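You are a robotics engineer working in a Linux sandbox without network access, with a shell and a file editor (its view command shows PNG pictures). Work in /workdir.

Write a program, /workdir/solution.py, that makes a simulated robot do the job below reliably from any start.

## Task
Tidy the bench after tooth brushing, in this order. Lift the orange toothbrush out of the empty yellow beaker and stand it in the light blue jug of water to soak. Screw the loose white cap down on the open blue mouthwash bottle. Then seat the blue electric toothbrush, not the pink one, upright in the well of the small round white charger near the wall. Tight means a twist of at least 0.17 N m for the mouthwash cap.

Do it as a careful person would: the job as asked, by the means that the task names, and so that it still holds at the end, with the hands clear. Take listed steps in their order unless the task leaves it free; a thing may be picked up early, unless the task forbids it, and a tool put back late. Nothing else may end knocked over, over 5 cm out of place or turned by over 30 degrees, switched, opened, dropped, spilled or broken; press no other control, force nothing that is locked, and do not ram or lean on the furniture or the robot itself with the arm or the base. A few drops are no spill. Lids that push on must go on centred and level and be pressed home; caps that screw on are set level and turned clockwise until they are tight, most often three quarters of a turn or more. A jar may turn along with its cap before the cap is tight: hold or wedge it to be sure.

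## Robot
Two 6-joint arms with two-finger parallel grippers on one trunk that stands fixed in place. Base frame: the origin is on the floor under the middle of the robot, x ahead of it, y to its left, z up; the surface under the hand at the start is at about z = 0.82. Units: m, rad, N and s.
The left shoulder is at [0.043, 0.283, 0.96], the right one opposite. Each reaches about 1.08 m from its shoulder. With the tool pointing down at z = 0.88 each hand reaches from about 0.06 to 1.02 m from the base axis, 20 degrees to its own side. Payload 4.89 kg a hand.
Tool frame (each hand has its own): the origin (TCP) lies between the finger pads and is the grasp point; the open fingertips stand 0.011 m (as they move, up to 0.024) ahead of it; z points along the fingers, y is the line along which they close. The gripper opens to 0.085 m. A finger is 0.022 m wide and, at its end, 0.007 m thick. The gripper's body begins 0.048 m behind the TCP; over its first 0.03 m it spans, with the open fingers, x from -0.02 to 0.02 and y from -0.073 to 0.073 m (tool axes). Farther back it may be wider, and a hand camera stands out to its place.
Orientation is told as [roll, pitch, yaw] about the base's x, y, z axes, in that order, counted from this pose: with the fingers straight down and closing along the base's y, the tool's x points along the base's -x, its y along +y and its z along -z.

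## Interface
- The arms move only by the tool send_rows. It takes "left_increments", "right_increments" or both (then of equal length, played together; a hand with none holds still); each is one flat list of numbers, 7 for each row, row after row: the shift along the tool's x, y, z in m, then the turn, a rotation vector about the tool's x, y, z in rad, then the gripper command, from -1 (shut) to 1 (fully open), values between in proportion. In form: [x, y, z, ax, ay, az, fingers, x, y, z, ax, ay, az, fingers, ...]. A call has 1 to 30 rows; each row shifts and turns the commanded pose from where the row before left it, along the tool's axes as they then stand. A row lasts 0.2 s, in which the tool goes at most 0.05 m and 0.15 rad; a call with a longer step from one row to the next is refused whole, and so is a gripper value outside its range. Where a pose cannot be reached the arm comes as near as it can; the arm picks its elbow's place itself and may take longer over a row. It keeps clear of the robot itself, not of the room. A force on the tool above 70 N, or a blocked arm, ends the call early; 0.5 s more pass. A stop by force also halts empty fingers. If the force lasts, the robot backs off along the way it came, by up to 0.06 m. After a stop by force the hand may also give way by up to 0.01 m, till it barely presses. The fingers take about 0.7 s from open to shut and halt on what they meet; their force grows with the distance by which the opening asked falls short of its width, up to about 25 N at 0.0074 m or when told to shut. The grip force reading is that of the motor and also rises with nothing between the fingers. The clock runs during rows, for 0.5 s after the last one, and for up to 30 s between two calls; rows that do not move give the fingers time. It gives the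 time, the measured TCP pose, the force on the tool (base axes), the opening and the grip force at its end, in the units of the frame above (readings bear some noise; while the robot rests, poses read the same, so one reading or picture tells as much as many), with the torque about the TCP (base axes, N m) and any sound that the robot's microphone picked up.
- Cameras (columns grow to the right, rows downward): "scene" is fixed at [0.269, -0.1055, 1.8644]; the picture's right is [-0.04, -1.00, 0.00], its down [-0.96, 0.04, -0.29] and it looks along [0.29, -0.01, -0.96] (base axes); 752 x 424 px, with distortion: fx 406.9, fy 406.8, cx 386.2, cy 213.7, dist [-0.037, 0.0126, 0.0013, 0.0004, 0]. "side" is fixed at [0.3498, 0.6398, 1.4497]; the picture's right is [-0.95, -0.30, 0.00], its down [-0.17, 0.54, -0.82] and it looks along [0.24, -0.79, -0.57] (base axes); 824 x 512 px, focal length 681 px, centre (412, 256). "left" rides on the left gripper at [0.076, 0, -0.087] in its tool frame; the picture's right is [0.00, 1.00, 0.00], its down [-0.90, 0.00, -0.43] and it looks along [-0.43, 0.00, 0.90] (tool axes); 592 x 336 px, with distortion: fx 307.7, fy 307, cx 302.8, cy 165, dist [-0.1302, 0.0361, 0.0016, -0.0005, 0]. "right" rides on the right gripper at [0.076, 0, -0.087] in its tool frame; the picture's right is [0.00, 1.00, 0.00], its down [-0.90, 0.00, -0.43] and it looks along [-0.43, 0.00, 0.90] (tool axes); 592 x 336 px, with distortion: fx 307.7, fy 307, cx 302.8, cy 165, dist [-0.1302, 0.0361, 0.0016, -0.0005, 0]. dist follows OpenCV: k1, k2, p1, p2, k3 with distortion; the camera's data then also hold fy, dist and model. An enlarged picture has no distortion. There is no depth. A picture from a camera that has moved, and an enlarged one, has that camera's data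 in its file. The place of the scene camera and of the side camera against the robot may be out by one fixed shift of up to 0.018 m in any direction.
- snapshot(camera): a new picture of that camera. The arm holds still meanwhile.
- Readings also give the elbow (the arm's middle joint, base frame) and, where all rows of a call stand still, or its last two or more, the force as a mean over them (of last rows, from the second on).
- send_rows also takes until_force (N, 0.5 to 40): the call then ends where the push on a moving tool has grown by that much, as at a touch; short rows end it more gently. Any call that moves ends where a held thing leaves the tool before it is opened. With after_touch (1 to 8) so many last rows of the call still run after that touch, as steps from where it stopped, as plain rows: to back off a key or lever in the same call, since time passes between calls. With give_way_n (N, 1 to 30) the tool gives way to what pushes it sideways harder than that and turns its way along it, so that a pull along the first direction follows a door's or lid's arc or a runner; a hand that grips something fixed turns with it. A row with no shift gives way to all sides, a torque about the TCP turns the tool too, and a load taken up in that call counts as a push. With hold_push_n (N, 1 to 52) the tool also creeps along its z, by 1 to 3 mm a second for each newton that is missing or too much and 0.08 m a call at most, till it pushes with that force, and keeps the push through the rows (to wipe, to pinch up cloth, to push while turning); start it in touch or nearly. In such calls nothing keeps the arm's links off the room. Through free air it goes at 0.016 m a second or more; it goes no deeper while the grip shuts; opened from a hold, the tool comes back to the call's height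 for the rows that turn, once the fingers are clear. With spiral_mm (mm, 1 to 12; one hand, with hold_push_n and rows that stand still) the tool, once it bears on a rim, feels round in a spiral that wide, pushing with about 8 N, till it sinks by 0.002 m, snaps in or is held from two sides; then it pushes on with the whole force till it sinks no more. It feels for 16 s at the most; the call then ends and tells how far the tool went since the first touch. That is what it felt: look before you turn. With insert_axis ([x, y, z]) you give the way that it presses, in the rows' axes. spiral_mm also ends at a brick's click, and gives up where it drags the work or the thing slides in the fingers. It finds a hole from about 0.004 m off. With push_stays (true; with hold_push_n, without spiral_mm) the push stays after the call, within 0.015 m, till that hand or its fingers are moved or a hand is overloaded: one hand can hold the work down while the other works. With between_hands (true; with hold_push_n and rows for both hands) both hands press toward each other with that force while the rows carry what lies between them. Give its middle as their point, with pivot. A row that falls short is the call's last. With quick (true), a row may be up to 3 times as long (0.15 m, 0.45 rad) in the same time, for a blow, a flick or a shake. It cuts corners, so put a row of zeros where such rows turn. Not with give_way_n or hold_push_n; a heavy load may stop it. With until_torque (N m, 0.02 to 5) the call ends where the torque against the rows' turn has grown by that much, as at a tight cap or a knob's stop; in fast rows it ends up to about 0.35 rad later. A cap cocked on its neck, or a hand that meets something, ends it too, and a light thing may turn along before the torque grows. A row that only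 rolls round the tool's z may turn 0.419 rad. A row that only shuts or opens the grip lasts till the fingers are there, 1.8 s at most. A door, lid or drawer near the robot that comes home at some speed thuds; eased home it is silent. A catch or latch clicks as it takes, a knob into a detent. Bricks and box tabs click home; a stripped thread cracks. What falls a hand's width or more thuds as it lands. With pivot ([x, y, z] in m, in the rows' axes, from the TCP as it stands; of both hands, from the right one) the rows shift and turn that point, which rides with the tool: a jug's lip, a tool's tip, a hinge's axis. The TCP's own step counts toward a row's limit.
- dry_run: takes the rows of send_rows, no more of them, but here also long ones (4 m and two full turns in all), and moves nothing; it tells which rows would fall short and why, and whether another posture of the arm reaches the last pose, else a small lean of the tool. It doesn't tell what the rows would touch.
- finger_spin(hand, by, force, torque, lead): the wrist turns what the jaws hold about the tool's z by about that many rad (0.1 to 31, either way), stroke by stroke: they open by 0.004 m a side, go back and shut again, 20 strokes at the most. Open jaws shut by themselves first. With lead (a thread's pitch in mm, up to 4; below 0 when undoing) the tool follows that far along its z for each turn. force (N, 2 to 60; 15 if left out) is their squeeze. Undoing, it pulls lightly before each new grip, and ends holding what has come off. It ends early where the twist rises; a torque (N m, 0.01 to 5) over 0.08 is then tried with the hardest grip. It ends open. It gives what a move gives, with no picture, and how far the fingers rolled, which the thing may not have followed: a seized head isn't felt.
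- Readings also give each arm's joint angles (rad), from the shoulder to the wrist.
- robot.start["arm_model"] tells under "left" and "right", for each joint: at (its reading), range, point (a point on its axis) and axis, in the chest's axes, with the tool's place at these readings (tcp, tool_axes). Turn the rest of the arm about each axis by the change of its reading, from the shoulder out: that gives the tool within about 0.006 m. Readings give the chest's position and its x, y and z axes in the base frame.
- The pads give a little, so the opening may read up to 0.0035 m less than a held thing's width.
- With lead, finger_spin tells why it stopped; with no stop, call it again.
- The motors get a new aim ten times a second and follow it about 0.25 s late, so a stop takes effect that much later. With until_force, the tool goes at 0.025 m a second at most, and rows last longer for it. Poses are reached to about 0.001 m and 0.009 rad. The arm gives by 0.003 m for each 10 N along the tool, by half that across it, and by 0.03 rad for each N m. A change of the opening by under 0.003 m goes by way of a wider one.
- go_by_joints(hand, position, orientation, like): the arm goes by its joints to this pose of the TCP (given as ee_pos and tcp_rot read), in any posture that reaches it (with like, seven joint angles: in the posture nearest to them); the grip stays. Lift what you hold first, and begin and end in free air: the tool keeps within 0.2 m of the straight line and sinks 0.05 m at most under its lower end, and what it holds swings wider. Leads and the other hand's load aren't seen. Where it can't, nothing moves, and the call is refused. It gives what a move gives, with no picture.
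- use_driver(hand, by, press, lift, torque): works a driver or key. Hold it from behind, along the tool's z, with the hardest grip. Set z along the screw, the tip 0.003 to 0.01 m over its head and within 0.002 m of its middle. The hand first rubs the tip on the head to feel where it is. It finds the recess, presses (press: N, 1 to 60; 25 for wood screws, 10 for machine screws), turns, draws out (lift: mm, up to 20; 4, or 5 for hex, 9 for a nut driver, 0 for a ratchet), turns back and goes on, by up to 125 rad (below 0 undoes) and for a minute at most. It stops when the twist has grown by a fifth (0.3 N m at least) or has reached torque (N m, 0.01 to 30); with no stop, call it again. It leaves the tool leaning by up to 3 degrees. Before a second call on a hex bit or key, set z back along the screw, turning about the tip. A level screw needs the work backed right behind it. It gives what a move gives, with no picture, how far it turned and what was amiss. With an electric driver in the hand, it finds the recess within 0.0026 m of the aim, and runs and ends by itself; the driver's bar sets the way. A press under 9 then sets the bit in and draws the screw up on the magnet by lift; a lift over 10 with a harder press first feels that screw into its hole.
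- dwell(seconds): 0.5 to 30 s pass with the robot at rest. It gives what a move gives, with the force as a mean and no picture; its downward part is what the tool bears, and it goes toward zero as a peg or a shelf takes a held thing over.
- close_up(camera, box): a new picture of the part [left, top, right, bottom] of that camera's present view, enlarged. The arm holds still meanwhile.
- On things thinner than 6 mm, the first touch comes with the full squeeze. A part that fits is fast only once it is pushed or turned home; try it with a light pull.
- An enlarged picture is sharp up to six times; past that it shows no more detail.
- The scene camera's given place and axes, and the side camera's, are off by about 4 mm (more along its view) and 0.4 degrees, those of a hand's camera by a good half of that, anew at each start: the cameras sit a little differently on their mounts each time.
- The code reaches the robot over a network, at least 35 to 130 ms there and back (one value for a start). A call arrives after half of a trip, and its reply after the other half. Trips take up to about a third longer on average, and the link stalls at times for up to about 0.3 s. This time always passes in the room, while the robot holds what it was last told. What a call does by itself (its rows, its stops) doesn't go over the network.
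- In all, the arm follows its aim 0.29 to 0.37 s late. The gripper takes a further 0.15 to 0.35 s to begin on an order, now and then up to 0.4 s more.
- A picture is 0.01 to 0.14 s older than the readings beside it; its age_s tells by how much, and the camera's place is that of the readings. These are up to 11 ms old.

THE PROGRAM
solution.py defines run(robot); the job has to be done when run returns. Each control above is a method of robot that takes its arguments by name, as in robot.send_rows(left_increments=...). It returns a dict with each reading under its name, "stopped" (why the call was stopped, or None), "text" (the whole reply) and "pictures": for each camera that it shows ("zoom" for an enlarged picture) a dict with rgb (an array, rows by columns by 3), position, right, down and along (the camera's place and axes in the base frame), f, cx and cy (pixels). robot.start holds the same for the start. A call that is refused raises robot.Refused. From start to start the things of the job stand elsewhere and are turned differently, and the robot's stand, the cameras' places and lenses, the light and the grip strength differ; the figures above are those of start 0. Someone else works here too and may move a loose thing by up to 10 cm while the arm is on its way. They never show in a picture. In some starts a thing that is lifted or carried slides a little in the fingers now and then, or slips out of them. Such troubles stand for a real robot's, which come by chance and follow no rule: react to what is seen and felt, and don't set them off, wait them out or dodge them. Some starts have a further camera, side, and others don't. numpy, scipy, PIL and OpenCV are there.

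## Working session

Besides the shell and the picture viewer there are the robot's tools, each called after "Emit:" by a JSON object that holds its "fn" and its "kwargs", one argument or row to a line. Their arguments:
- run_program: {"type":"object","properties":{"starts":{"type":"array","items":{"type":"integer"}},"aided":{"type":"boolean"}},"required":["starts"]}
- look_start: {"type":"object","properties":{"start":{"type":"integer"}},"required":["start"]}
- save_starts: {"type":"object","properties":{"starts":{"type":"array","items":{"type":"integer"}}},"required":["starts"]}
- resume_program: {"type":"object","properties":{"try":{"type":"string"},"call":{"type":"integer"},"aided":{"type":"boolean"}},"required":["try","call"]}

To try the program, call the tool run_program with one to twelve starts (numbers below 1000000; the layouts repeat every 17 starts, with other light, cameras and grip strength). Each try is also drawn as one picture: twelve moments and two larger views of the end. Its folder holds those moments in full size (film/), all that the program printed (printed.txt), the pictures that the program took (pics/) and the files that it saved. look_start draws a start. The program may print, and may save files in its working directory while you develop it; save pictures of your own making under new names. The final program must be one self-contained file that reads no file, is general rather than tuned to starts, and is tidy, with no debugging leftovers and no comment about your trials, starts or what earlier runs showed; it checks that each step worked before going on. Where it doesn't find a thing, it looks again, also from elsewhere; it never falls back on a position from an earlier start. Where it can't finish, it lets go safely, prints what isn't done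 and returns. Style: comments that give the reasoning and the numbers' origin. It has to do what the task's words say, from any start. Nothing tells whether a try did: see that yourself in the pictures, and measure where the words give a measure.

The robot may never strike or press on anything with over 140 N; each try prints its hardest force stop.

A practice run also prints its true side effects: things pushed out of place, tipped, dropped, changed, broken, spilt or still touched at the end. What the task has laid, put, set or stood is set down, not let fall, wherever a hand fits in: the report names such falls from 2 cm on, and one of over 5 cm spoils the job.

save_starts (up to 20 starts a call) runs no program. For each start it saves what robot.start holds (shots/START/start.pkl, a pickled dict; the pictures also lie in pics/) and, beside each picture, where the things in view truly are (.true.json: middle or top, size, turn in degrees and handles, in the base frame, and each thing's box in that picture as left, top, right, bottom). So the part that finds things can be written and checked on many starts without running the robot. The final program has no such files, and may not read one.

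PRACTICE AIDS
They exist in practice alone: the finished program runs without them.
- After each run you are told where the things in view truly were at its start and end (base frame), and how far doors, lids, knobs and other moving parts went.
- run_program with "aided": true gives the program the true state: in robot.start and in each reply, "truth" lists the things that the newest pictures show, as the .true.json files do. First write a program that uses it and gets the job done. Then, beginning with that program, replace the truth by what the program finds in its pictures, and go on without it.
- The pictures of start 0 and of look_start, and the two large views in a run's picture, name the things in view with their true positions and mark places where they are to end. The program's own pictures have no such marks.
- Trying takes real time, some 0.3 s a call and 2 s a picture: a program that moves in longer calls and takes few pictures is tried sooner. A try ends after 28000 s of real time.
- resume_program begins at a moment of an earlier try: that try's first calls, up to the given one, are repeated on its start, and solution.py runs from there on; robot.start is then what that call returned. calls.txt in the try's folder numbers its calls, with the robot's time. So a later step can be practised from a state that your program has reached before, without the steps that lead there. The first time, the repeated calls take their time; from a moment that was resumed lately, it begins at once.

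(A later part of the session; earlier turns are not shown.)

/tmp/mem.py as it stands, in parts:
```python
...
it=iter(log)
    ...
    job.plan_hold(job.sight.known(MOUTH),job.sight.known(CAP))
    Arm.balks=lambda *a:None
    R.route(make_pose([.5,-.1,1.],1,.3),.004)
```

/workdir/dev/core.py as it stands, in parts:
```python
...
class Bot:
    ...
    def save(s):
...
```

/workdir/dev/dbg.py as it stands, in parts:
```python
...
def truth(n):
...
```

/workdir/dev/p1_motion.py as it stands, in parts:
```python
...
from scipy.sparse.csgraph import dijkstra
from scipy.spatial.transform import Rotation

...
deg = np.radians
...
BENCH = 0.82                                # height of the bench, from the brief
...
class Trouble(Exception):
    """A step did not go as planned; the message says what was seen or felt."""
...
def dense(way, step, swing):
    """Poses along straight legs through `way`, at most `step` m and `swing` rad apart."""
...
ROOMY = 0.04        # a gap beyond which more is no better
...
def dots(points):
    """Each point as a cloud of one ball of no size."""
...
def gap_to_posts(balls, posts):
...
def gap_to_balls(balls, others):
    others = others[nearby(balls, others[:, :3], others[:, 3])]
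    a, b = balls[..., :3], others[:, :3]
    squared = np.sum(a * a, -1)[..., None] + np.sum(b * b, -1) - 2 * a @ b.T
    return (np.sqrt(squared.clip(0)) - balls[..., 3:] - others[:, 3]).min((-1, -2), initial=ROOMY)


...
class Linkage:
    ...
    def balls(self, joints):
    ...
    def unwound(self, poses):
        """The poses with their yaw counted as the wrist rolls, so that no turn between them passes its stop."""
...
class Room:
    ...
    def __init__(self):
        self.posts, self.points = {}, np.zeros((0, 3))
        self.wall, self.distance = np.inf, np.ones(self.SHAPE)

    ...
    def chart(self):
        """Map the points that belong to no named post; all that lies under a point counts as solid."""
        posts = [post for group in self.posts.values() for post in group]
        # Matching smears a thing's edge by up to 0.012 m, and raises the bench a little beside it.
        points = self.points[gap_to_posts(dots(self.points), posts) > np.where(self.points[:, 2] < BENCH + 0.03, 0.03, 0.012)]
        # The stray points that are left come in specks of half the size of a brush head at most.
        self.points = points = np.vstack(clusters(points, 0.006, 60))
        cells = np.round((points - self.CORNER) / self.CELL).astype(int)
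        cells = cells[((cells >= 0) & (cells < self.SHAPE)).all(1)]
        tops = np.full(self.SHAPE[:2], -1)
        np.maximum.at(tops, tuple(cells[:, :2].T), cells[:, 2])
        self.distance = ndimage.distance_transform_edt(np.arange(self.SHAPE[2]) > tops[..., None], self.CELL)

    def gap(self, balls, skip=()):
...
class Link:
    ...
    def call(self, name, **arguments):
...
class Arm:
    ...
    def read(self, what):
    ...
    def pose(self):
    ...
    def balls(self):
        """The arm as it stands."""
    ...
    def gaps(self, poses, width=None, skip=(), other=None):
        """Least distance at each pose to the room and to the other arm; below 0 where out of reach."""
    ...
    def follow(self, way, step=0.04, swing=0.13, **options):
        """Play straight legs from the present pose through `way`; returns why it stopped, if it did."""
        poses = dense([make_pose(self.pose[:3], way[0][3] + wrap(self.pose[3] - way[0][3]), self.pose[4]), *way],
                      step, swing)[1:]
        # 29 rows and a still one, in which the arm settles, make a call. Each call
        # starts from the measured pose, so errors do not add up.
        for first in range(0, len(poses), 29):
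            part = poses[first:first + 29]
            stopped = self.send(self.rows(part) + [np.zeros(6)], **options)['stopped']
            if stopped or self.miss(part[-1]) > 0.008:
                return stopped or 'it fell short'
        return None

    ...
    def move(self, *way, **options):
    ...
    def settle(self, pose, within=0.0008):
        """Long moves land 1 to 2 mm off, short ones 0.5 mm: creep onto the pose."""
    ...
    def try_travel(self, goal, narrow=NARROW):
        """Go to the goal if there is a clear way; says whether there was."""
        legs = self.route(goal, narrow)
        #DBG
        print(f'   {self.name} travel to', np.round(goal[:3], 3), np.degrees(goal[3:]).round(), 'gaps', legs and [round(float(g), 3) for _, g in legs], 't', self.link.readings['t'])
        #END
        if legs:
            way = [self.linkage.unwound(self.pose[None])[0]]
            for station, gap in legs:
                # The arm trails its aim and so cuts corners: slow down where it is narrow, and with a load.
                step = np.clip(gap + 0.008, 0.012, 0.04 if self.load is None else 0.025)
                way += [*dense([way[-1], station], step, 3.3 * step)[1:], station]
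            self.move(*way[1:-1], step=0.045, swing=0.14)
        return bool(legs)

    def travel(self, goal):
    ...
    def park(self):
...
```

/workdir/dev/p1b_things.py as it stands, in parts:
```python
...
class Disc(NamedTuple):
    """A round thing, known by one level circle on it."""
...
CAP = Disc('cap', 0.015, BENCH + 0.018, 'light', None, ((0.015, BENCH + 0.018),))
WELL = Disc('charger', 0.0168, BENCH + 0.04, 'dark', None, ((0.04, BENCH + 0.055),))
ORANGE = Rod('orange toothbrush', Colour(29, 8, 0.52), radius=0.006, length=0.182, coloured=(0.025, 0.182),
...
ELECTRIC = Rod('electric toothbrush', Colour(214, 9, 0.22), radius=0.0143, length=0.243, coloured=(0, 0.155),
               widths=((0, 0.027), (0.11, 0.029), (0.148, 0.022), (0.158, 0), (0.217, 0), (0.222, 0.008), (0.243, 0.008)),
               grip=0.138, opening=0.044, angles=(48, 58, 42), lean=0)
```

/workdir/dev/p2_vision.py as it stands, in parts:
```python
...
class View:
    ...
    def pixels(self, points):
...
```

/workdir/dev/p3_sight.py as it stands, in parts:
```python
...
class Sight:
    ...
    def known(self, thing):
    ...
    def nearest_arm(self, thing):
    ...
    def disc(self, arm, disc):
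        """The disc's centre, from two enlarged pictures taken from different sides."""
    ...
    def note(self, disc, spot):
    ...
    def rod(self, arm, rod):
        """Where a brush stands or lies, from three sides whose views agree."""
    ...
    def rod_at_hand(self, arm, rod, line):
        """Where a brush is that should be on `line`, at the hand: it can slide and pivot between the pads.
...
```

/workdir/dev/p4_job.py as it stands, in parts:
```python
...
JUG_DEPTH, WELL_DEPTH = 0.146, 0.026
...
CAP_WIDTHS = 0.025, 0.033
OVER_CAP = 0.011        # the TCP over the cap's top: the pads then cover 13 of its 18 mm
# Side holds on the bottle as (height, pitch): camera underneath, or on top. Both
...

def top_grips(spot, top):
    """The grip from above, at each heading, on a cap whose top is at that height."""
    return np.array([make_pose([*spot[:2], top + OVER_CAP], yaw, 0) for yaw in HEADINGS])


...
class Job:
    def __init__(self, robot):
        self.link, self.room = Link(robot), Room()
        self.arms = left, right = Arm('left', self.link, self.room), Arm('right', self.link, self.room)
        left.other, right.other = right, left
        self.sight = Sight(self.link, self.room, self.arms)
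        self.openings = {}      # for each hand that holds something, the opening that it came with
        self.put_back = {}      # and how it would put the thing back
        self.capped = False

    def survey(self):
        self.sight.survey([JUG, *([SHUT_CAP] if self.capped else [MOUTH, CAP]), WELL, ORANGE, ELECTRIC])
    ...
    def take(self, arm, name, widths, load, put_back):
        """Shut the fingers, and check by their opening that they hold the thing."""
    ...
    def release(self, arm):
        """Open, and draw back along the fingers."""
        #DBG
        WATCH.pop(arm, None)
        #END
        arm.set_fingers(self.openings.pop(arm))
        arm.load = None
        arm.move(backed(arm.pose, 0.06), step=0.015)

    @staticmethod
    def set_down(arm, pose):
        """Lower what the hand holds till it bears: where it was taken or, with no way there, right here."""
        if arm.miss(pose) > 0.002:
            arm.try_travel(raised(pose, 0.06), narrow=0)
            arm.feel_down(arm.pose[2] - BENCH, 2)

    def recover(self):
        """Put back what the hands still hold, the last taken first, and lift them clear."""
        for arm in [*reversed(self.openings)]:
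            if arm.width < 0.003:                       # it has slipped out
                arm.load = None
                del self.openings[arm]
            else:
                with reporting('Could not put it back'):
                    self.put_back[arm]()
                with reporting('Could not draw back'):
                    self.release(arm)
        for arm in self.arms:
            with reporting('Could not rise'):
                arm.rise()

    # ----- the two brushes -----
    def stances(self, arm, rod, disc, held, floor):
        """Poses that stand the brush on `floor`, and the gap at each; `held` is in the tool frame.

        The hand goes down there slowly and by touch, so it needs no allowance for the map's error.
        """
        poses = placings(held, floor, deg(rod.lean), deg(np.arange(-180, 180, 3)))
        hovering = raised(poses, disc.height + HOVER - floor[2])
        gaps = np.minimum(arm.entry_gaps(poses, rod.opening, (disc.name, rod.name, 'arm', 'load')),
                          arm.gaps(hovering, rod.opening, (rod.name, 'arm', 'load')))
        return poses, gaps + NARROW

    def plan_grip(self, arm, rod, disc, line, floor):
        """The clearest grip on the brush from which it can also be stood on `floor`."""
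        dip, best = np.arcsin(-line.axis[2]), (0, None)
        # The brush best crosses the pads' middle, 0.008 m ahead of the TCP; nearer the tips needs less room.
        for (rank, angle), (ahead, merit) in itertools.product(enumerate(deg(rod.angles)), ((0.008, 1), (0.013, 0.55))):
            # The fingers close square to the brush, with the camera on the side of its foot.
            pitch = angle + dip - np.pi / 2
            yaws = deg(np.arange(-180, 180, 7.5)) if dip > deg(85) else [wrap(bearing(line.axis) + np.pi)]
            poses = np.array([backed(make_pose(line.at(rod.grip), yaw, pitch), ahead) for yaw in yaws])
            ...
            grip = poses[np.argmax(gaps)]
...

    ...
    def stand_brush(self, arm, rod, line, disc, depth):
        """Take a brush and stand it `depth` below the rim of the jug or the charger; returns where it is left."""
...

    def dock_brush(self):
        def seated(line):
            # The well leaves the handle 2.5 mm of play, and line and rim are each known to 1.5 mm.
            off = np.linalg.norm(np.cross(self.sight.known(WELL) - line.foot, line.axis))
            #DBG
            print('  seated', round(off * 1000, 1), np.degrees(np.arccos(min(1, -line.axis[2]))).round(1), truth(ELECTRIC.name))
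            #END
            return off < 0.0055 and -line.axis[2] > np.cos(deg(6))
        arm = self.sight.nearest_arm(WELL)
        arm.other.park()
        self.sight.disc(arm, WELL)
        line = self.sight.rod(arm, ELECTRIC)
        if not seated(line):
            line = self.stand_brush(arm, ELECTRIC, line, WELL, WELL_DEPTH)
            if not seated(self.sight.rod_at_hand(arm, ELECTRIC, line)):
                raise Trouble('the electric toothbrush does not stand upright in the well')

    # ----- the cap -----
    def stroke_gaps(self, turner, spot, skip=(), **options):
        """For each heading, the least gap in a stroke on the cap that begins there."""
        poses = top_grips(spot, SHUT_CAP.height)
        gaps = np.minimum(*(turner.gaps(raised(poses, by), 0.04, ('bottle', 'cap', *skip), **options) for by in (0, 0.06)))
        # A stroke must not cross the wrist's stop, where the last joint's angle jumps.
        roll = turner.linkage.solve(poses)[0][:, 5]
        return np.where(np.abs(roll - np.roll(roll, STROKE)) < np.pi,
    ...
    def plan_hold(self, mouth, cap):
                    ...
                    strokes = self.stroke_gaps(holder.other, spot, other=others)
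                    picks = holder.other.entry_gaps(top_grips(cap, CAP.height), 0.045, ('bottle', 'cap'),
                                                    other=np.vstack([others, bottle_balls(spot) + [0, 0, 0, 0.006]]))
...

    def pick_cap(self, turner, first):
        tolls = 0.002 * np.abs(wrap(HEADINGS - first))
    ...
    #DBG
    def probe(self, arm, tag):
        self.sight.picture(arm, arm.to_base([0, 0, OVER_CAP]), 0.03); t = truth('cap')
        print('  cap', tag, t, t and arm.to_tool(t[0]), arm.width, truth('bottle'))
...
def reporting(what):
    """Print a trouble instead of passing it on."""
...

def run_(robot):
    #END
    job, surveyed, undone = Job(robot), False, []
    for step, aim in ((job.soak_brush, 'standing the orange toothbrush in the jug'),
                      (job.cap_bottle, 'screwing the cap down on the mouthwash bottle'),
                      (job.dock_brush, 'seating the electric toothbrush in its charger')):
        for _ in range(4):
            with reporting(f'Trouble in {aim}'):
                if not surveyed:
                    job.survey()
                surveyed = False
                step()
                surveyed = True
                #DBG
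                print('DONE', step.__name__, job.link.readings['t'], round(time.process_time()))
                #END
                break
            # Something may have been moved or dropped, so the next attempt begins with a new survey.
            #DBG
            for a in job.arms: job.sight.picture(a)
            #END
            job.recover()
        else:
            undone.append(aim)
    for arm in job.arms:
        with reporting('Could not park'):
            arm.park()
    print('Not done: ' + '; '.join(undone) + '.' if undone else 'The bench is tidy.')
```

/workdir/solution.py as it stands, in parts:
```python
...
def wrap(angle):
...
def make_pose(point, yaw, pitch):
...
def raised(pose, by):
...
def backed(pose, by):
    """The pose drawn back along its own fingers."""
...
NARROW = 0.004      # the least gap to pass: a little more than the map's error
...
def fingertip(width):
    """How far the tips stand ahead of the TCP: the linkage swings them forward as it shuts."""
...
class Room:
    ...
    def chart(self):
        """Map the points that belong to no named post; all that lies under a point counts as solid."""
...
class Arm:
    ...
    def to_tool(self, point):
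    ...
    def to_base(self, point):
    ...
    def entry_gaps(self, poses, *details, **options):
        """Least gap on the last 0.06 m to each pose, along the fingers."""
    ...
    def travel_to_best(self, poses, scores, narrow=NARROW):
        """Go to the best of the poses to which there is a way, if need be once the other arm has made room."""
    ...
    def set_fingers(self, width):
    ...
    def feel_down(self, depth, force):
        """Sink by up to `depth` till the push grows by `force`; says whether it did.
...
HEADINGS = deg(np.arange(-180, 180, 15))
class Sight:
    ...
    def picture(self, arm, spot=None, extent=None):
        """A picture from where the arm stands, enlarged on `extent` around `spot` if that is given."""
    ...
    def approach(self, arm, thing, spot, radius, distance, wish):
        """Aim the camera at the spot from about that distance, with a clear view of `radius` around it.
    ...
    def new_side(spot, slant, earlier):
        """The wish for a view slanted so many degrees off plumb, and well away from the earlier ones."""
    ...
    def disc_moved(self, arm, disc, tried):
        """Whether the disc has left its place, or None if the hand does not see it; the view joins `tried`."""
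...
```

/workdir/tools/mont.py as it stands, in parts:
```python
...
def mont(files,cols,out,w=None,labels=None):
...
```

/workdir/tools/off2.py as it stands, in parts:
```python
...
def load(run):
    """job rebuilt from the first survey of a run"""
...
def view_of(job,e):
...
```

```bash
cd /workdir && python3 - <<'E'
import pickle
log=pickle.load(open('/workdir/runs/017_start40/log.pkl','rb'))
for i,e in enumerate(log):
    if 'picture' in e and 376<e['t']<640 and 'shot' not in e['by']: print(i,e['arm'],e['by'][-2:],round(e['t']),e['pose'].round(3))
E
```

```text
54 left ['disc', 'spot_disc'] 383 [ 0.816  0.175  1.165 -0.265  0.152]
55 left ['disc', 'spot_disc'] 385 [ 0.79   0.321  1.078 -0.787  0.536]
56 left ['dock_brush', 'rod'] 388 [ 0.717  0.324  1.041 -1.568  0.531]
57 left ['dock_brush', 'rod'] 393 [0.623 0.103 1.105 0.786 0.323]
58 left ['dock_brush', 'rod'] 396 [ 0.544  0.302  1.035 -0.526  0.743]
59 left ['pick_brush', 'rod_stays'] 403 [ 0.738  0.244  1.008 -1.962  0.73 ]
60 right ['disc_moved', 'spot_disc'] 429 [ 0.914 -0.095  0.992  1.309  0.739]
61 right ['disc_moved', 'spot_disc'] 429 [ 0.914 -0.095  0.992  1.309  0.739]
62 right ['disc_moved', 'spot_disc'] 429 [ 0.914 -0.095  0.992  1.309  0.739]
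63 right ['disc_moved', 'spot_disc'] 429 [ 0.914 -0.095  0.992  1.309  0.739]
64 right ['disc_moved', 'spot_disc'] 432 [0.826 0.048 0.971 0.527 0.743]
65 right ['disc_moved', 'spot_disc'] 432 [0.826 0.048 0.971 0.527 0.743]
66 right ['disc_moved', 'spot_disc'] 432 [0.826 0.048 0.971 0.527 0.743]
67 right ['disc_moved', 'spot_disc'] 432 [0.826 0.048 0.971 0.527 0.743]
68 right ['disc_moved', 'spot_disc'] 432 [0.826 0.048 0.971 0.527 0.743]
69 right ['disc_moved', 'spot_disc'] 436 [0.902 0.006 1.001 1.042 0.532]
70 right ['disc_moved', 'spot_disc'] 436 [0.902 0.006 1.001 1.042 0.532]
71 right ['disc_moved', 'spot_disc'] 436 [0.902 0.006 1.001 1.042 0.532]
72 right ['disc_moved', 'spot_disc'] 436 [0.902 0.006 1.001 1.042 0.532]
73 right ['disc_moved', 'spot_disc'] 436 [0.902 0.006 1.001 1.042 0.532]
74 left ['stand_brush', 'rod_at_hand'] 436 [0.972 0.133 1.078 0.522 0.729]
75 right ['stand_brush', 'rod_at_hand'] 439 [ 0.871 -0.056  1.134  1.052  0.741]
76 left ['dock_brush', 'rod_at_hand'] 460 [0.937 0.109 1.028 0.529 0.73 ]
77 right ['dock_brush', 'rod_at_hand'] 466 [ 0.868 -0.053  1.038  1.046  0.746]
78 left ['run', 'run_'] 466 [0.937 0.11  1.028 0.529 0.73 ]
79 right ['run', 'run_'] 466 [ 0.868 -0.053  1.038  1.046  0.746]
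113 right ['disc', 'spot_disc'] 588 [ 0.937 -0.524  0.957  1.053  0.742]
114 right ['disc', 'spot_disc'] 588 [ 0.937 -0.524  0.957  1.053  0.742]
115 right ['disc', 'spot_disc'] 588 [ 0.937 -0.524  0.957  1.053  0.742]
116 right ['disc', 'spot_disc'] 588 [ 0.937 -0.524  0.957  1.053  0.742]
117 right ['disc', 'spot_disc'] 588 [ 0.937 -0.524  0.957  1.053  0.742]
118 right ['disc', 'spot_disc'] 593 [ 7.980e-01 -3.900e-01  1.128e+00 -1.000e-03  3.230e-01]
119 right ['disc', 'spot_disc'] 593 [ 7.980e-01 -3.900e-01  1.128e+00 -1.000e-03  3.230e-01]
120 right ['disc', 'spot_disc'] 593 [ 7.980e-01 -3.900e-01  1.128e+00 -1.000e-03  3.230e-01]
121 right ['disc', 'spot_disc'] 593 [ 7.980e-01 -3.900e-01  1.128e+00 -1.000e-03  3.230e-01]
122 right ['disc', 'spot_disc'] 596 [ 0.825 -0.205  1.079 -0.789  0.536]
123 right ['disc', 'spot_disc'] 596 [ 0.825 -0.205  1.079 -0.789  0.536]
124 right ['disc', 'spot_disc'] 596 [ 0.825 -0.205  1.079 -0.789  0.536]
125 right ['disc', 'spot_disc'] 596 [ 0.825 -0.205  1.079 -0.789  0.536]
126 right ['disc', 'spot_disc'] 596 [ 0.825 -0.205  1.079 -0.789  0.536]
127 right ['disc', 'spot_disc'] 596 [ 0.825 -0.205  1.079 -0.789  0.536]
128 right ['disc', 'spot_disc'] 601 [ 0.847 -0.485  1.025  0.528  0.536]
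129 right ['disc', 'spot_disc'] 601 [ 0.847 -0.485  1.025  0.528  0.536]
130 right ['disc', 'spot_disc'] 601 [ 0.847 -0.485  1.025  0.528  0.536]
131 right ['disc', 'spot_disc'] 601 [ 0.847 -0.485  1.025  0.528  0.536]
132 right ['disc', 'spot_disc'] 601 [ 0.847 -0.485  1.025  0.528  0.536]
133 right ['disc', 'spot_disc'] 606 [ 0.88  -0.208  1.028 -0.786  0.529]
134 right ['disc', 'spot_disc'] 606 [ 0.88  -0.208  1.028 -0.786  0.529]
135 right ['disc', 'spot_disc'] 606 [ 0.88  -0.208  1.028 -0.786  0.529]
136 right ['disc', 'spot_disc'] 606 [ 0.88  -0.208  1.028 -0.786  0.529]
137 right ['disc', 'spot_disc'] 606 [ 0.88  -0.208  1.028 -0.786  0.529]
138 right ['disc', 'spot_disc'] 606 [ 0.88  -0.208  1.028 -0.786  0.529]
139 right ['disc', 'spot_disc'] 610 [ 8.020e-01 -3.440e-01  1.128e+00 -1.000e-03  3.250e-01]
140 right ['disc', 'spot_disc'] 610 [ 8.020e-01 -3.440e-01  1.128e+00 -1.000e-03  3.250e-01]
141 right ['disc', 'spot_disc'] 610 [ 8.020e-01 -3.440e-01  1.128e+00 -1.000e-03  3.250e-01]
142 right ['disc', 'spot_disc'] 610 [ 8.020e-01 -3.440e-01  1.128e+00 -1.000e-03  3.250e-01]
143 left ['run', 'run_'] 610 [ 0.349  0.6    1.198  0.007 -0.007]
144 right ['run', 'run_'] 610 [ 8.020e-01 -3.440e-01  1.128e+00 -1.000e-03  3.250e-01]
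```

```bash
cd /workdir && python3 tools/lg.py 017_start40 "#(54|55|60|64|69|75|76|77|78) " 3 520; cp m.png m1.png; python3 - <<'E'
from PIL import Image
im=Image.open('/workdir/runs/017_start40/film.png');print(im.size);im.crop((0,600,im.size[0],im.size[1])).save('/workdir/m2.png')
import pickle
log=pickle.load(open('/workdir/runs/017_start40/log.pkl','rb'))
for i in (54,75,77,100): print(i,log[i]['truth'].get('toothbrush charger well'),log[i]['truth'].get('electric toothbrush'),[ (k,v) for k,v in log[i]['truth'].items() if 'charger' in k and 'well' not in k])
E
```

```text
9
(1280, 1000)
54 {'name': 'toothbrush charger well', 'top': [0.976, 0.135, 0.837], 'size': [0.035, 0.035], 'yaw': 34.0} {'name': 'electric toothbrush', 'centre': [0.72, 0.2, 0.941], 'size': [0.029, 0.029, 0.243], 'yaw': -90.0, 'tilt': 0, 'foot_top_z': [0.82, 1.063]} [('toothbrush charger plug', {'name': 'toothbrush charger plug', 'centre': [1.038, 0.145, 0.99], 'size': [0.036, 0.04, 0.043], 'yaw': -90.0, 'tilt': 90, 'foot_top_z': [0.97, 1.01]})]
75 {'name': 'toothbrush charger well', 'top': [0.976, 0.135, 0.837], 'size': [0.035, 0.035], 'yaw': 34.0} {'name': 'electric toothbrush', 'centre': [0.977, 0.136, 1.055], 'size': [0.029, 0.029, 0.243], 'yaw': 53.0, 'tilt': 0, 'foot_top_z': [0.934, 1.177]} [('toothbrush charger plug', {'name': 'toothbrush charger plug', 'centre': [1.038, 0.145, 0.99], 'size': [0.036, 0.04, 0.043], 'yaw': -90.0, 'tilt': 90, 'foot_top_z': [0.97, 1.01]}), ('toothbrush charger cord', {'name': 'toothbrush charger cord', 'centre': [1.018, 0.166, 0.866], 'corners': [[1.044, 0.173, 0.833], [0.999, 0.2, 0.846], [0.953, 0.17, 0.831], [1.041, 0.144, 0.877]], 'top_z': 0.96}), ('toothbrush charger', {'name': 'toothbrush charger', 'centre': [0.976, 0.134, 0.844], 'size': [0.084, 0.084, 0.042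], 'yaw': 34.0, 'tilt': 4, 'foot_top_z': [0.819, 0.868]})]
77 {'name': 'toothbrush charger well', 'top': [0.977, 0.133, 0.838], 'size': [0.035, 0.035], 'yaw': 32.0} {'name': 'electric toothbrush', 'centre': [0.972, 0.12, 0.959], 'size': [0.029, 0.029, 0.243], 'yaw': 55.0, 'tilt': 6, 'foot_top_z': [0.836, 1.081]} [('toothbrush charger plug', {'name': 'toothbrush charger plug', 'centre': [1.038, 0.145, 0.99], 'size': [0.036, 0.04, 0.043], 'yaw': -90.0, 'tilt': 90, 'foot_top_z': [0.97, 1.01]}), ('toothbrush charger cord', {'name': 'toothbrush charger cord', 'centre': [1.017, 0.17, 0.861], 'corners': [[1.039, 0.181, 0.826], [1.0, 0.209, 0.828], [0.955, 0.17, 0.833], [1.033, 0.148, 0.897]], 'top_z': 0.96}), ('toothbrush charger', {'name': 'toothbrush charger', 'centre': [0.977, 0.133, 0.845], 'size': [0.084, 0.084, 0.042], 'yaw': 32.0, 'tilt': 6, 'foot_top_z': [0.818, 0.872]})]
100 {'name': 'toothbrush charger well', 'top': [0.977, 0.133, 0.838], 'size': [0.035, 0.035], 'yaw': 32.0} {'name': 'electric toothbrush', 'centre': [0.972, 0.12, 0.959], 'size': [0.029, 0.029, 0.243], 'yaw': 55.0, 'tilt': 6, 'foot_top_z': [0.836, 1.081]} [('toothbrush charger plug', {'name': 'toothbrush charger plug', 'centre': [1.038, 0.145, 0.99], 'size': [0.036, 0.04, 0.043], 'yaw': -90.0, 'tilt': 90, 'foot_top_z': [0.97, 1.01]}), ('toothbrush charger cord', {'name': 'toothbrush charger cord', 'centre': [1.017, 0.17, 0.861], 'corners': [[1.039, 0.181, 0.826], [1.0, 0.209, 0.828], [0.955, 0.17, 0.833], [1.033, 0.148, 0.897]], 'top_z': 0.96}), ('toothbrush charger', {'name': 'toothbrush charger', 'centre': [0.977, 0.133, 0.845], 'size': [0.084, 0.084, 0.042], 'yaw': 32.0, 'tilt': 6, 'foot_top_z': [0.818, 0.872]})]
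```

View /workdir/m1.png

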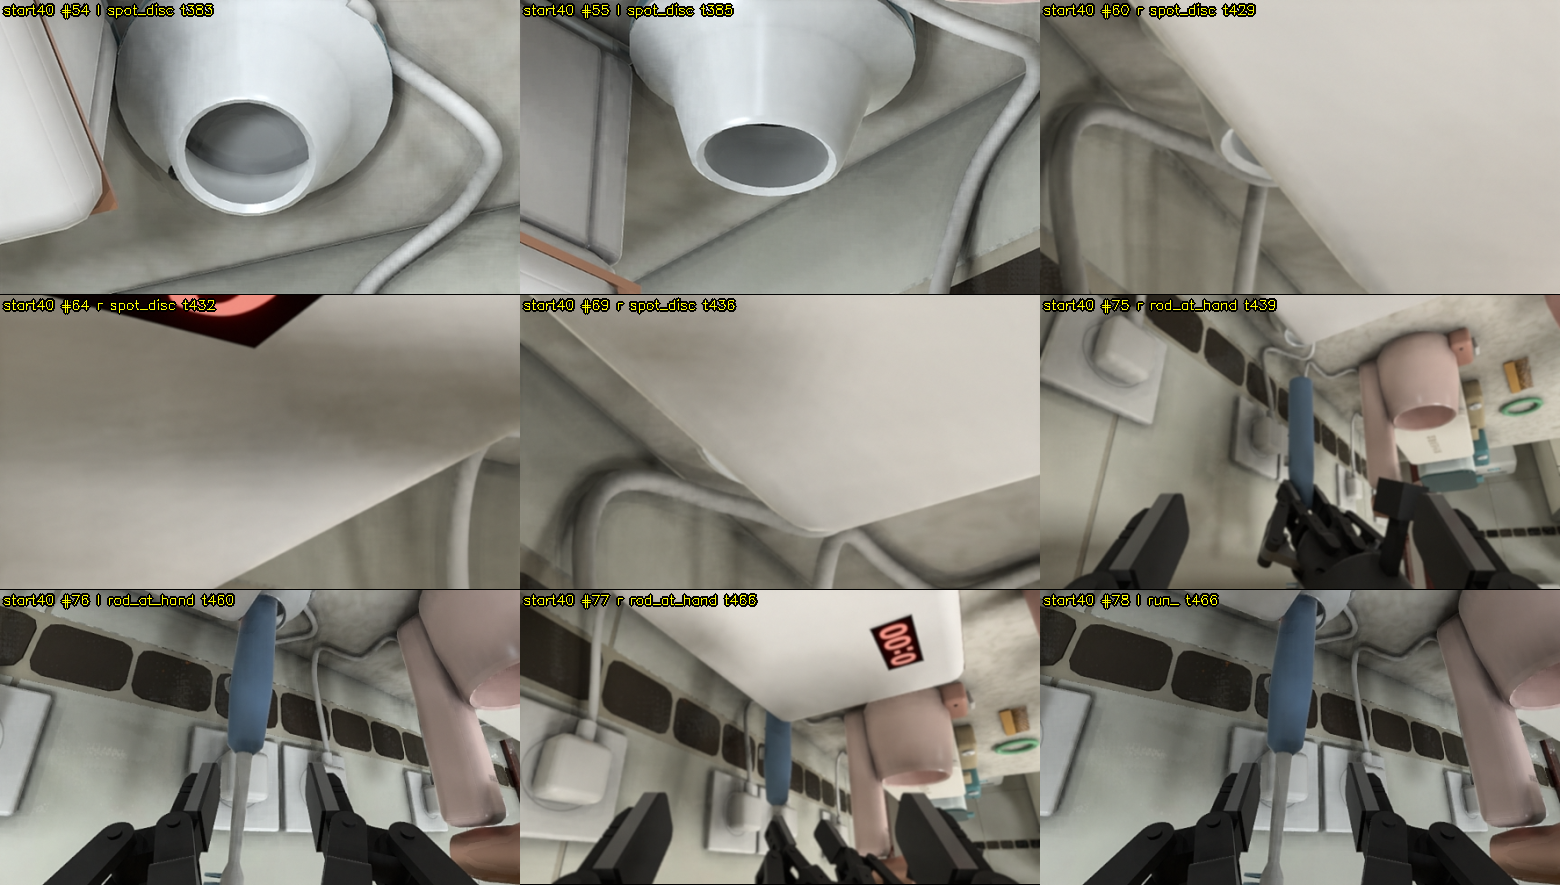

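```bash
cd /workdir && cat > /tmp/r2.py <<'E'
exec(open('/workdir/tools/off2.py').read())
job,log=load('017_start25')
for i,e in enumerate(log):
    if 'picture' in e and 385<e['t']<402: print(i,e['arm'],e['by'][-2:],e['t'],e['pose'][:3],np.degrees(e['pose'][3:]))
# misses at all survey/approach arrivals
import glob
for run in sorted(glob.glob('/workdir/runs/017*')):
    if not os.path.exists(run+'/log.pkl'): continue
    log=pickle.load(open(run+'/log.pkl','rb'));T=[]
    for l in open(run+'/dbg.txt'):
        m=re.match(r'   (\w+) travel to \[(.*?)\] \[(.*?)\] gaps \[(.*)\] t (.*)',l)
        if m: T.append((float(m[5]),m[1],np.array(m[2].split(),float),np.array(m[3].split(),float)))
    out=[]
    for k,(t,a,p,o) in enumerate(T):
        nxt=T[k+1][0] if k+1<len(T) else 1e9
        es=[e for e in log if e.get('arm')==a and t<e['t']<=nxt]
        if es and np.linalg.norm(es[0]['pose'][:3]-p)<.03: out.append(np.linalg.norm(es[0]['pose'][:3]-p)*1000)
    print(run[-7:],np.sort(out)[::-1][:8].round(1),np.median(out).round(1))
E
timeout 300 python3 /tmp/r2.py; grep -E " (39[2-9]|40[0-1])\." runs/017_start25/calls.txt
```

```text
70 left ['run', 'run_'] 399.1 [0.8449 0.2309 1.0751] [-41.955  48.53 ]
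71 right ['run', 'run_'] 399.1 [0.7672 0.0759 1.0788] [59.8741 18.5065]
start18 [4.9 4.5 4.4 4.1 4.1 4.  3.9 3.9] 1.8
start20 [18.2  3.2  2.5  2.5  2.2  2.2  2.2  2.1] 1.2
start22 [17.7  3.3  3.3  3.1  2.2  2.1  2.   2. ] 1.1
start25 [18.2  9.3  7.2  6.8  5.9  5.6  5.   4.9] 2.6
start29 [17.9  3.6  2.7  2.7  2.1  2.1  2.   2. ] 1.3
start31 [19.1  7.5  5.9  5.6  5.2  5.   4.2  4. ] 2.2
start40 [17.9  4.9  4.1  4.   3.7  3.7  3.7  3.6] 1.8
start41 [18.2  2.1  2.   1.9  1.9  1.9  1.7  1.7] 1.2
start43 [17.8  5.3  5.3  4.9  4.6  4.1  4.   3.7] 2.6
272 393.2 s send_rows
273 393.9 s dry_run
274 399.1 s send_rows
275 399.1 s snapshot
276 399.2 s snapshot
277 399.3 s dry_run
```

```bash
cd /workdir && python3 - <<'E'
def sub(f,a,b):
    s=open(f).read();assert s.count(a)==1,(f,a,s.count(a));open(f,'w').write(s.replace(a,b))
f='dev/p1_motion.py'
sub(f,'''        # 29 rows and a still one, in which the arm settles, make a call. Each call
        # starts from the measured pose, so errors do not add up.
        for first in range(0, len(poses), 29):
            part = poses[first:first + 29]
''','''        # A call drifts by up to a hundredth of its length, but starts from the measured pose. Of 12 steps,
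        # or 29 tiny ones, that is little against the gap that set the step. A still row lets the arm settle.
        count = 12 if step > 0.005 else 29
        for first in range(0, len(poses), count):
            part = poses[first:first + count]
''')
sub(f,'''        if legs:
            way = [self.linkage.unwound(self.pose[None])[0]]
            for station, gap in legs:
                # The arm trails its aim and so cuts corners: slow down where it is narrow, and with a load.
                step = np.clip(gap + 0.008, 0.012, 0.04 if self.load is None else 0.025)
                way += [*dense([way[-1], station], step, 3.3 * step)[1:], station]
            self.move(*way[1:-1], step=0.045, swing=0.14)
        return bool(legs)
''','''        for station, gap in legs or []:
            # Slow down where it is narrow, and with a load.
            step = np.clip(gap + 0.008, 0.012, 0.04 if self.load is None else 0.025)
            way = dense([self.linkage.unwound(self.pose[None])[0], station], step, 3.3 * step)
            self.move(*way[1:], step=1.1 * step, swing=3.6 * step)
        return bool(legs)
''')
sub(f,'''    a, b = balls[..., :3], others[:, :3]
    squared = np.sum(a * a, -1)[..., None] + np.sum(b * b, -1) - 2 * a @ b.T
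    return (np.sqrt(squared.clip(0)) - balls[..., 3:] - others[:, 3]).min((-1, -2), initial=ROOMY)
''','''    gaps = cdist(balls.reshape(-1, 4)[:, :3], others[:, :3])
    gaps -= others[:, 3]
    return (gaps.min(1, initial=1).reshape(balls.shape[:-1]) - balls[..., 3]).min(-1, initial=ROOMY)
''')
sub(f,"from scipy.spatial.transform","from scipy.spatial.distance import cdist\nfrom scipy.spatial.transform")
sub(f,'''        # Matching smears a thing's edge by up to 0.012 m, and raises the bench a little beside it.
        points = self.points[gap_to_posts(dots(self.points), posts) > np.where(self.points[:, 2] < BENCH + 0.03, 0.03, 0.012)]
''','''        gaps = np.concatenate([gap_to_posts(dots(part), posts) for part in np.array_split(self.points, 30)])
        # Matching smears a thing's edge by up to 0.012 m, and raises the bench a little beside it.
        points = self.points[gaps > np.where(self.points[:, 2] < BENCH + 0.03, 0.03, 0.012)]
''')
sub(f,'''        self.distance = ndimage.distance_transform_edt(np.arange(self.SHAPE[2]) > tops[..., None], self.CELL)
''','''        # The nearest solid cell lies in a cell's own layer or in one below.
        layers = np.arange(self.SHAPE[2], dtype=np.float32)
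        level = np.dstack([cv2.distanceTransform(np.uint8(tops < z), cv2.DIST_L2, cv2.DIST_MASK_PRECISE) for z in layers])
        self.distance = self.CELL * np.dstack([np.hypot(level[..., :int(z) + 1], z - layers[:int(z) + 1]).min(2) for z in layers])
''')
sub(f,"self.wall, self.distance = np.inf, np.ones(self.SHAPE)","self.wall, self.distance = np.inf, np.ones((1, 1, 1))")
f='dev/p4_job.py'
s=open(f).read()
a=s.index("    def dock_brush");b=s.index("    # ----- the cap -----")
s=s[:a]+'''    def dock_brush(self):
        def off_well(line):
            return np.inf if self.well is None else np.linalg.norm(np.cross(self.well - line.foot, line.axis))

        def seated(line):
            #DBG
            print('  seated', round(off_well(line) * 1000, 1), np.degrees(np.arccos(min(1, -line.axis[2]))).round(1), truth(ELECTRIC.name))
            #END
            # The well leaves the handle 3 mm of play, and the charger is loose: it can
            # shift a little, and it leans by several degrees if it stands on its cord.
            return off_well(line) < 0.008 and -line.axis[2] > np.cos(deg(10))
        arm = self.sight.nearest_arm(ELECTRIC)
        arm.other.park()
        line = self.sight.rod(arm, ELECTRIC)
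        if seated(line):
            return
        # A brush that sticks in the well hides it.
        self.sight.note(WELL, self.well) if off_well(line) < WELL.radius else self.sight.disc(arm, WELL)
        line = self.stand_brush(arm, ELECTRIC, line, WELL, WELL_DEPTH)
        self.well = self.sight.known(WELL)
        if not seated(self.sight.rod_at_hand(arm, ELECTRIC, line)):
            raise Trouble('the electric toothbrush does not stand upright in the well')

'''+s[b:]
s=s.replace("        self.capped = False\n","        self.capped = False\n        self.well = None        # where the well was when the electric toothbrush went in\n")
open(f,'w').write(s)
E
sed -i 's/Arm.balks=lambda \*a:None/Arm.balks=lambda *a:None;D=ndimage.distance_transform_edt(job.room.distance>0,.006);print("edt err",np.abs(np.minimum(D,.2)-np.minimum(job.room.distance,.2)).max())/' /tmp/mem.py; timeout 500 python3 /tmp/mem.py 2>&1 | tail -9; grep -E "survey cap|fit cap|disc cap|Trouble" runs/017_start18/dbg.txt | cut -c1-200 | head -30
python3 - <<'E'
import pickle
log=pickle.load(open('/workdir/runs/017_start18/log.pkl','rb'))
print([(i,e['by'][-3],round(e['t'])) for i,e in enumerate(log) if 'picture' in e and 290<e['t']<500 and 'shot' not in e['by']])
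E
```

```text
find_rod base 106 peak +34 rss 380 t 3.7
chart base 106 peak +61 rss 380 t 1.8
chart base 25 peak +53 rss 380 t 1.7
approach base 25 peak +80 rss 380 t 0.6
plan_grip base 25 peak +3 rss 380 t 0.5
plan_hold base 25 peak +3 rss 380 t 0.5
route base 54 peak +5 rss 460 t 0.0
rss0 138
310758
  survey cap [([0.419, 0.029, 0.838], 0.94), ([0.698, 0.533, 0.838], 0.79)] ([0.42, 0.03, 0.829], -90.0, 0)
     fit cap [0.4196 0.0302 0.0147] on 70 of 90
     fit cap [0.4195 0.0299 0.0148] on 70 of 90
  disc cap right [0.4197 0.0299 0.8375] miss 0.08 ([0.42, 0.03, 0.829], -90.0, 0)
     fit cap [0.4202 0.0297 0.015 ] on 53 of 90
Trouble in screwing the cap down on the mouthwash bottle: the right arm did not arrive: stopped in row 11 (right hand): the held thing left the tool; the commanded pose is now the measured one.
  survey cap [([0.699, 0.532, 0.838], 0.78), ([0.792, -0.45, 0.838], 0.5)] ([0.488, 0.013, 0.829], -91.0, 180)
     fit cap [0.7023 0.5432 0.0172] on 36 of 72
     fit cap [0.7029 0.5477 0.0171] on 41 of 90
     fit cap [0.6489 0.5525 0.0168] on 24 of 62
     fit cap [0.6971 0.5416 0.0169] on 40 of 90
     fit cap [0.6982 0.543  0.0164] on 32 of 88
     fit cap [0.645  0.5465 0.016 ] on 23 of 65
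     fit cap [0.7021 0.5349 0.0168] on 32 of 90
     fit cap [0.7027 0.5349 0.0173] on 42 of 90
     fit cap [0.651  0.5392 0.0158] on 17 of 65
     fit cap [0.7093 0.5396 0.0159] on 22 of 87
     fit cap [0.7108 0.5396 0.0158] on 37 of 89
     fit cap [ 0.7953 -0.4382  0.017 ] on 26 of 46
     fit cap [ 0.6811 -0.4056  0.0157] on 19 of 60
     fit cap [ 0.7205 -0.4633  0.0156] on 12 of 53
     fit cap [ 0.8736 -0.5581  0.0163] on 19 of 55
     fit cap [ 0.7888 -0.3827  0.0147] on 25 of 66
Trouble in screwing the cap down on the mouthwash bottle: the cap is not to be seen.
  survey cap [([0.698, 0.533, 0.838], 0.79), ([0.792, -0.45, 0.838], 0.5)] ([0.488, 0.013, 0.829], -91.0, 180)
     fit cap [0.7018 0.5448 0.0175] on 49 of 79
     fit cap [0.7021 0.5483 0.0171] on 42 of 90
     fit cap [0.6487 0.5532 0.0168] on 21 of 58
     fit cap [0.6964 0.5422 0.0159] on 26 of 89
     fit cap [0.6971 0.5412 0.0166] on 32 of 90
[(52, '<module>', 294), (53, '<module>', 294), (87, 'cap_bottle', 411), (88, 'cap_bottle', 414), (89, 'other_sees_moved', 432), (90, 'cap_bottle', 446), (91, 'cap_bottle', 449), (92, 'pick_cap', 454), (93, 'pick_cap', 454), (94, 'pick_cap', 454), (95, 'pick_cap', 454), (96, 'pick_cap', 454), (97, 'pick_cap', 457), (98, 'pick_cap', 457), (99, 'pick_cap', 457), (100, 'pick_cap', 457), (101, 'pick_cap', 457), (102, 'pick_cap', 461), (103, 'pick_cap', 461), (104, 'pick_cap', 461), (105, 'pick_cap', 461), (106, 'pick_cap', 465), (107, 'pick_cap', 465), (108, 'pick_cap', 465), (109, 'pick_cap', 465), (110, 'pick_cap', 477), (111, 'pick_cap', 477), (112, 'pick_cap', 477), (113, 'pick_cap', 477), (114, 'pick_cap', 477), (115, 'pick_cap', 480), (116, 'pick_cap', 480), (117, 'pick_cap', 480), (118, 'pick_cap', 480), (119, '<module>', 480), (120, '<module>', 480)]
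```

```bash
cd /workdir && cat > /tmp/r3.py <<'E'
exec(open('/workdir/tools/off2.py').read())
sys.path.insert(0,'/workdir/tools');from mont import mont
job,log=load('017_start18')
ims=[];labs=[]
for rng,c in ((range(0,32),[.42,.03,.838]),(range(54,86),[.488,.013,.838])):
  for i in rng:
    e=log[i];v=view_of(job,e);p=v.pixels(np.array(c))
    if 30<p[0]<560 and 30<p[1]<306 and v.clear[int(p[1]),int(p[0])]>0 and (i>50 or len(ims)<6):
        x,y=p.astype(int);ims.append(cv2.resize(np.uint8(v.rgb[y-24:y+24,x-24:x+24,::-1]),None,fx=4,fy=4,interpolation=cv2.INTER_CUBIC));labs.append(str(i))
mont(ims[:24],8,'/workdir/m.png',192,labs)
P=[e['points'] for e in log if 'points' in e]
for p,c in ((P[0],[.42,.03]),(P[1],[.488,.013]),(P[2],[.488,.013])):
    q=p[np.hypot(*(p[:,:2]-c).T)<.025];print(len(q),np.histogram(q[:,2],np.arange(.832,.86,.003))[0],q.mean(0))
E
timeout 300 python3 /tmp/r3.py
```

```text
1339 [478 262 307 272  18   2   0   0   0] [0.4185 0.0296 0.8373]
1251 [490 247 278 170  53  12   1   0   0] [0.4875 0.0127 0.8372]
1295 [496 209 348 171  58  13   0   0   0] [0.4877 0.0134 0.8374]
```

View /workdir/m.png

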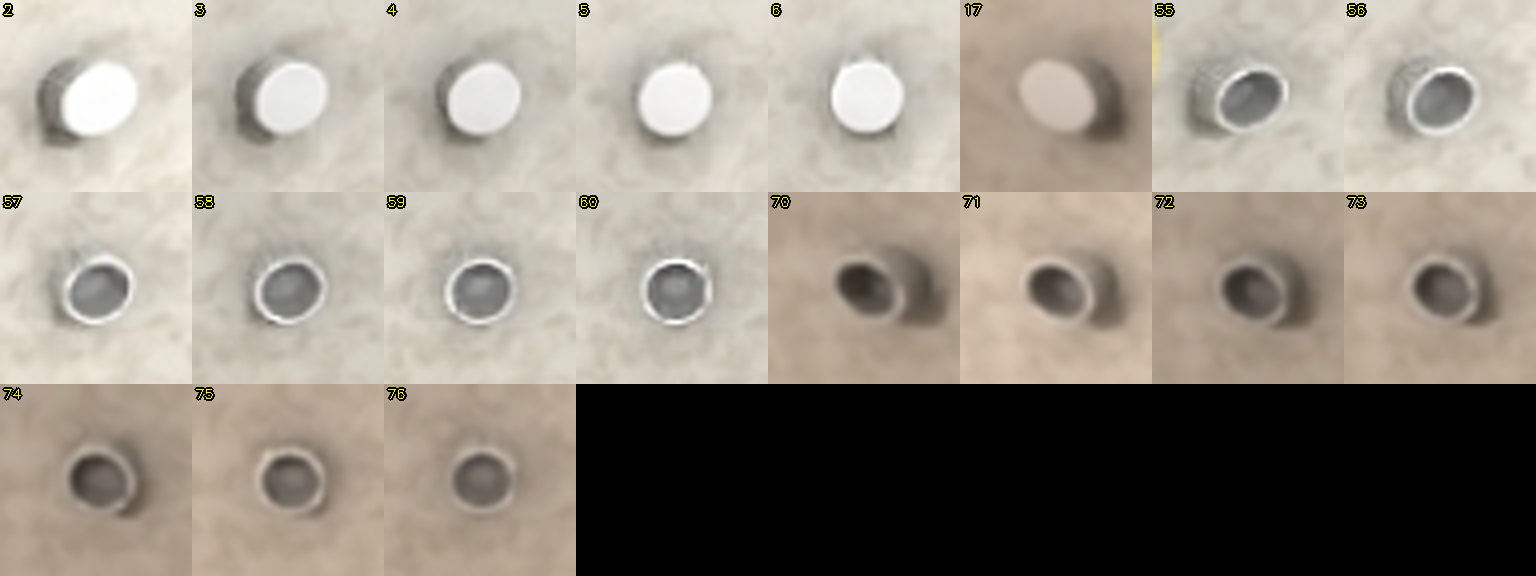

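```bash
cd /workdir && cat tools/build.py && python3 - <<'E'
def sub(f,a,b):
    s=open(f).read();assert s.count(a)==1,(f,a,s.count(a));open(f,'w').write(s.replace(a,b))
f='dev/p1b_things.py'
sub(f,"WELL = Disc(","CUP = CAP._replace(radius=0.0125, shade='dark')         # the cap upside down\nWELL = Disc(")
f='dev/p4_job.py'
sub(f,'''def top_grips(spot, top):
    """The grip from above, at each heading, on a cap whose top is at that height."""
    return np.array([make_pose([*spot[:2], top + OVER_CAP], yaw, 0) for yaw in HEADINGS])
''','''def top_grips(spot, top=CAP.height, yaws=HEADINGS):
    """The grip from above, at each yaw, on a cap whose top is at that height."""
    return np.array([make_pose([*spot[:2], top + OVER_CAP], yaw, 0) for yaw in yaws])


def swing(spot, height, yaw, first, last):
    """The hand pitches about the cap's middle. That lies just beyond the fingertips, so that they clear the bench."""
    return np.array([backed(make_pose([*spot[:2], height], yaw, pitch), fingertip(0) + 0.001)
                     for pitch in np.linspace(first, last, 10)])
''')
sub(f,"top_grips(cap, CAP.height), 0.045, ('bottle', 'cap')","top_grips(cap), 0.045, ('bottle', 'cap')")
s=open(f).read()
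a=s.index("    def pick_cap");b=s.index("    #DBG\n    def probe")
s=s[:a]+'''    @staticmethod
    def over_cap(arm, grips, tolls=0):
        """Go to 0.06 m above the clearest of the grips, and return that one."""
        arm.asked = 0.045
        gaps = arm.entry_gaps(grips, arm.asked, ('cap',))
        return grips[arm.travel_to_best(raised(grips, 0.06), np.where(gaps > 0.002, gaps.clip(max=0.03) - tolls, -np.inf))]

    def lift_cap(self, arm, grip):
        arm.move(grip, step=0.015)
        arm.settle(grip)
        self.take(arm, 'cap', CAP_WIDTHS, np.array([[*grip[:2], CAP.height - 0.006, CAP.radius]]), self.set_down)
        arm.move(raised(grip, 0.03), step=0.012)

    def tip_cap(self, arm, grips, place, middles):
        """Take a fallen cap to an open place and tip it by a quarter turn for each height of its middle."""
        self.lift_cap(arm, self.over_cap(arm, grips))
        gaps = np.array([arm.gaps(swing(place, FLAT, yaw, -TIP, TIP), 0.045, ('load',)).min() for yaw in HEADINGS])
        scores = np.where(gaps > NARROW, gaps - 0.001 * np.abs(wrap(HEADINGS - arm.pose[3])), -np.inf)
        yaw = HEADINGS[arm.travel_to_best(raised(top_grips(place), 0.03), scores)]
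        arm.settle(raised(top_grips(place, yaws=[yaw])[0], 0.01))
        arm.feel_down(0.015, 2)
        self.put_back[arm] = functools.partial(arm.feel_down, 0.02, 2)
        for middle in middles:
            # On its side it can only roll toward a finger, and the next grip centres it again.
            arm.set_fingers(0.04)
            back = swing(place, middle, yaw, arm.pose[4], -TIP)
            arm.move(*back)
            arm.settle(back[-1])
            if not CAP_WIDTHS[0] < arm.set_fingers(0) < CAP_WIDTHS[1]:
                raise Trouble('the fingers missed the cap')
            over = swing(place, BENCH + 0.023, yaw, -TIP, TIP)
            arm.move(*over)
            arm.settle(over[-1])
            arm.feel_down(0.018, 2)
            #DBG
            print('  tipped', arm.width, truth('cap'), arm.to_tool(truth('cap')[0]) if truth('cap') else 0, arm.to_base([0, 0, .025]), np.degrees(yaw))
            #END
        self.release(arm)
        self.sight.note(CAP, place)

    def pick_cap(self, turner, first):
        tolls = 0.002 * np.abs(wrap(HEADINGS - first))
        for _ in range(4):
            grip = self.over_cap(turner, top_grips(self.sight.disc(turner, CAP)), tolls)
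            if self.sight.disc_moved(turner, CAP, []) is False:
                return self.lift_cap(turner, grip)
            # Glare on the bench can drown the white cap's edge; it does so from one heading only.
            tolls = tolls + 0.02 * (np.abs(wrap(HEADINGS - grip[3])) < deg(40))
        raise Trouble('the cap is not where it was seen')

'''+s[b:]
s=s.replace("OVER_CAP = 0.011 ","FLAT, SIDE = BENCH + 0.009, BENCH + CAP.radius           # the cap's middle as it stands or lies\nTIP = deg(45)           # the hand tips the cap by pitching from this far one way to this far the other\nOVER_CAP = 0.011 ")
open(f,'w').write(s)
open('dev/x6.py','w').write('''

def run_(robot):
    job = Job(robot); job.survey(); S = job.sight
    arm = S.nearest_arm(CAP); arm.other.park()
    place = S.disc(arm, CAP)
    job.tip_cap(arm, top_grips(place), place, (FLAT,)); yaw = arm.pose[3]
    S.picture(arm); print('SIDE', truth('cap'), np.degrees(yaw))
    job.recover()
    with reporting('survey'): job.survey()
    spot = np.array([*truth('cap')[0][:2], CAP.height]); print('SIDE', truth('cap'))
    S.note(CAP, spot); S.room.chart(); tried = []
    for slant in (4, 20, 20, 20):
        S.approach(arm, CAP, spot, .015, .23, S.new_side(spot, slant, tried))
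        tried.append(S.picture(arm, spot, .03))
    for d in (CAP, CUP):
        with reporting('expected'): print('FALSE', S.disc(arm, d))
    S.note(CAP, spot)
    job.tip_cap(arm, top_grips(spot, yaws=[yaw, yaw + np.pi]), place, (SIDE,))
    S.picture(arm); print('FLAT', truth('cap'))
    for d in (CAP, CUP):
        with reporting('not ' + d.shade): spot = S.disc(arm, d); print('IS', d.shade, spot)
    job.tip_cap(arm, top_grips(spot), place, (FLAT, SIDE))
    S.picture(arm); print('FLAT', truth('cap'))
    for d in (CAP, CUP):
        with reporting('not ' + d.shade): spot = S.disc(arm, d); print('IS', d.shade, spot)
''')
E
python3 tools/build.py && cat dev/x6.py >> solution.py
```

```text
"""build.py [final]: concatenate the parts into solution.py"""
import sys,re
s=''.join(open(f'/workdir/dev/{n}.py').read() for n in('p1_motion','dbg','p1b_things','p2_vision','p3_sight','p4_job'))
if 'final' in sys.argv: s=re.sub(r'^ *#DBG\n.*?^ *#END\n','',s,flags=re.S|re.M)
open('/workdir/solution.py','w').write(s);compile(s,'solution.py','exec');print(s.count('\n'),'lines')
1836 lines
```

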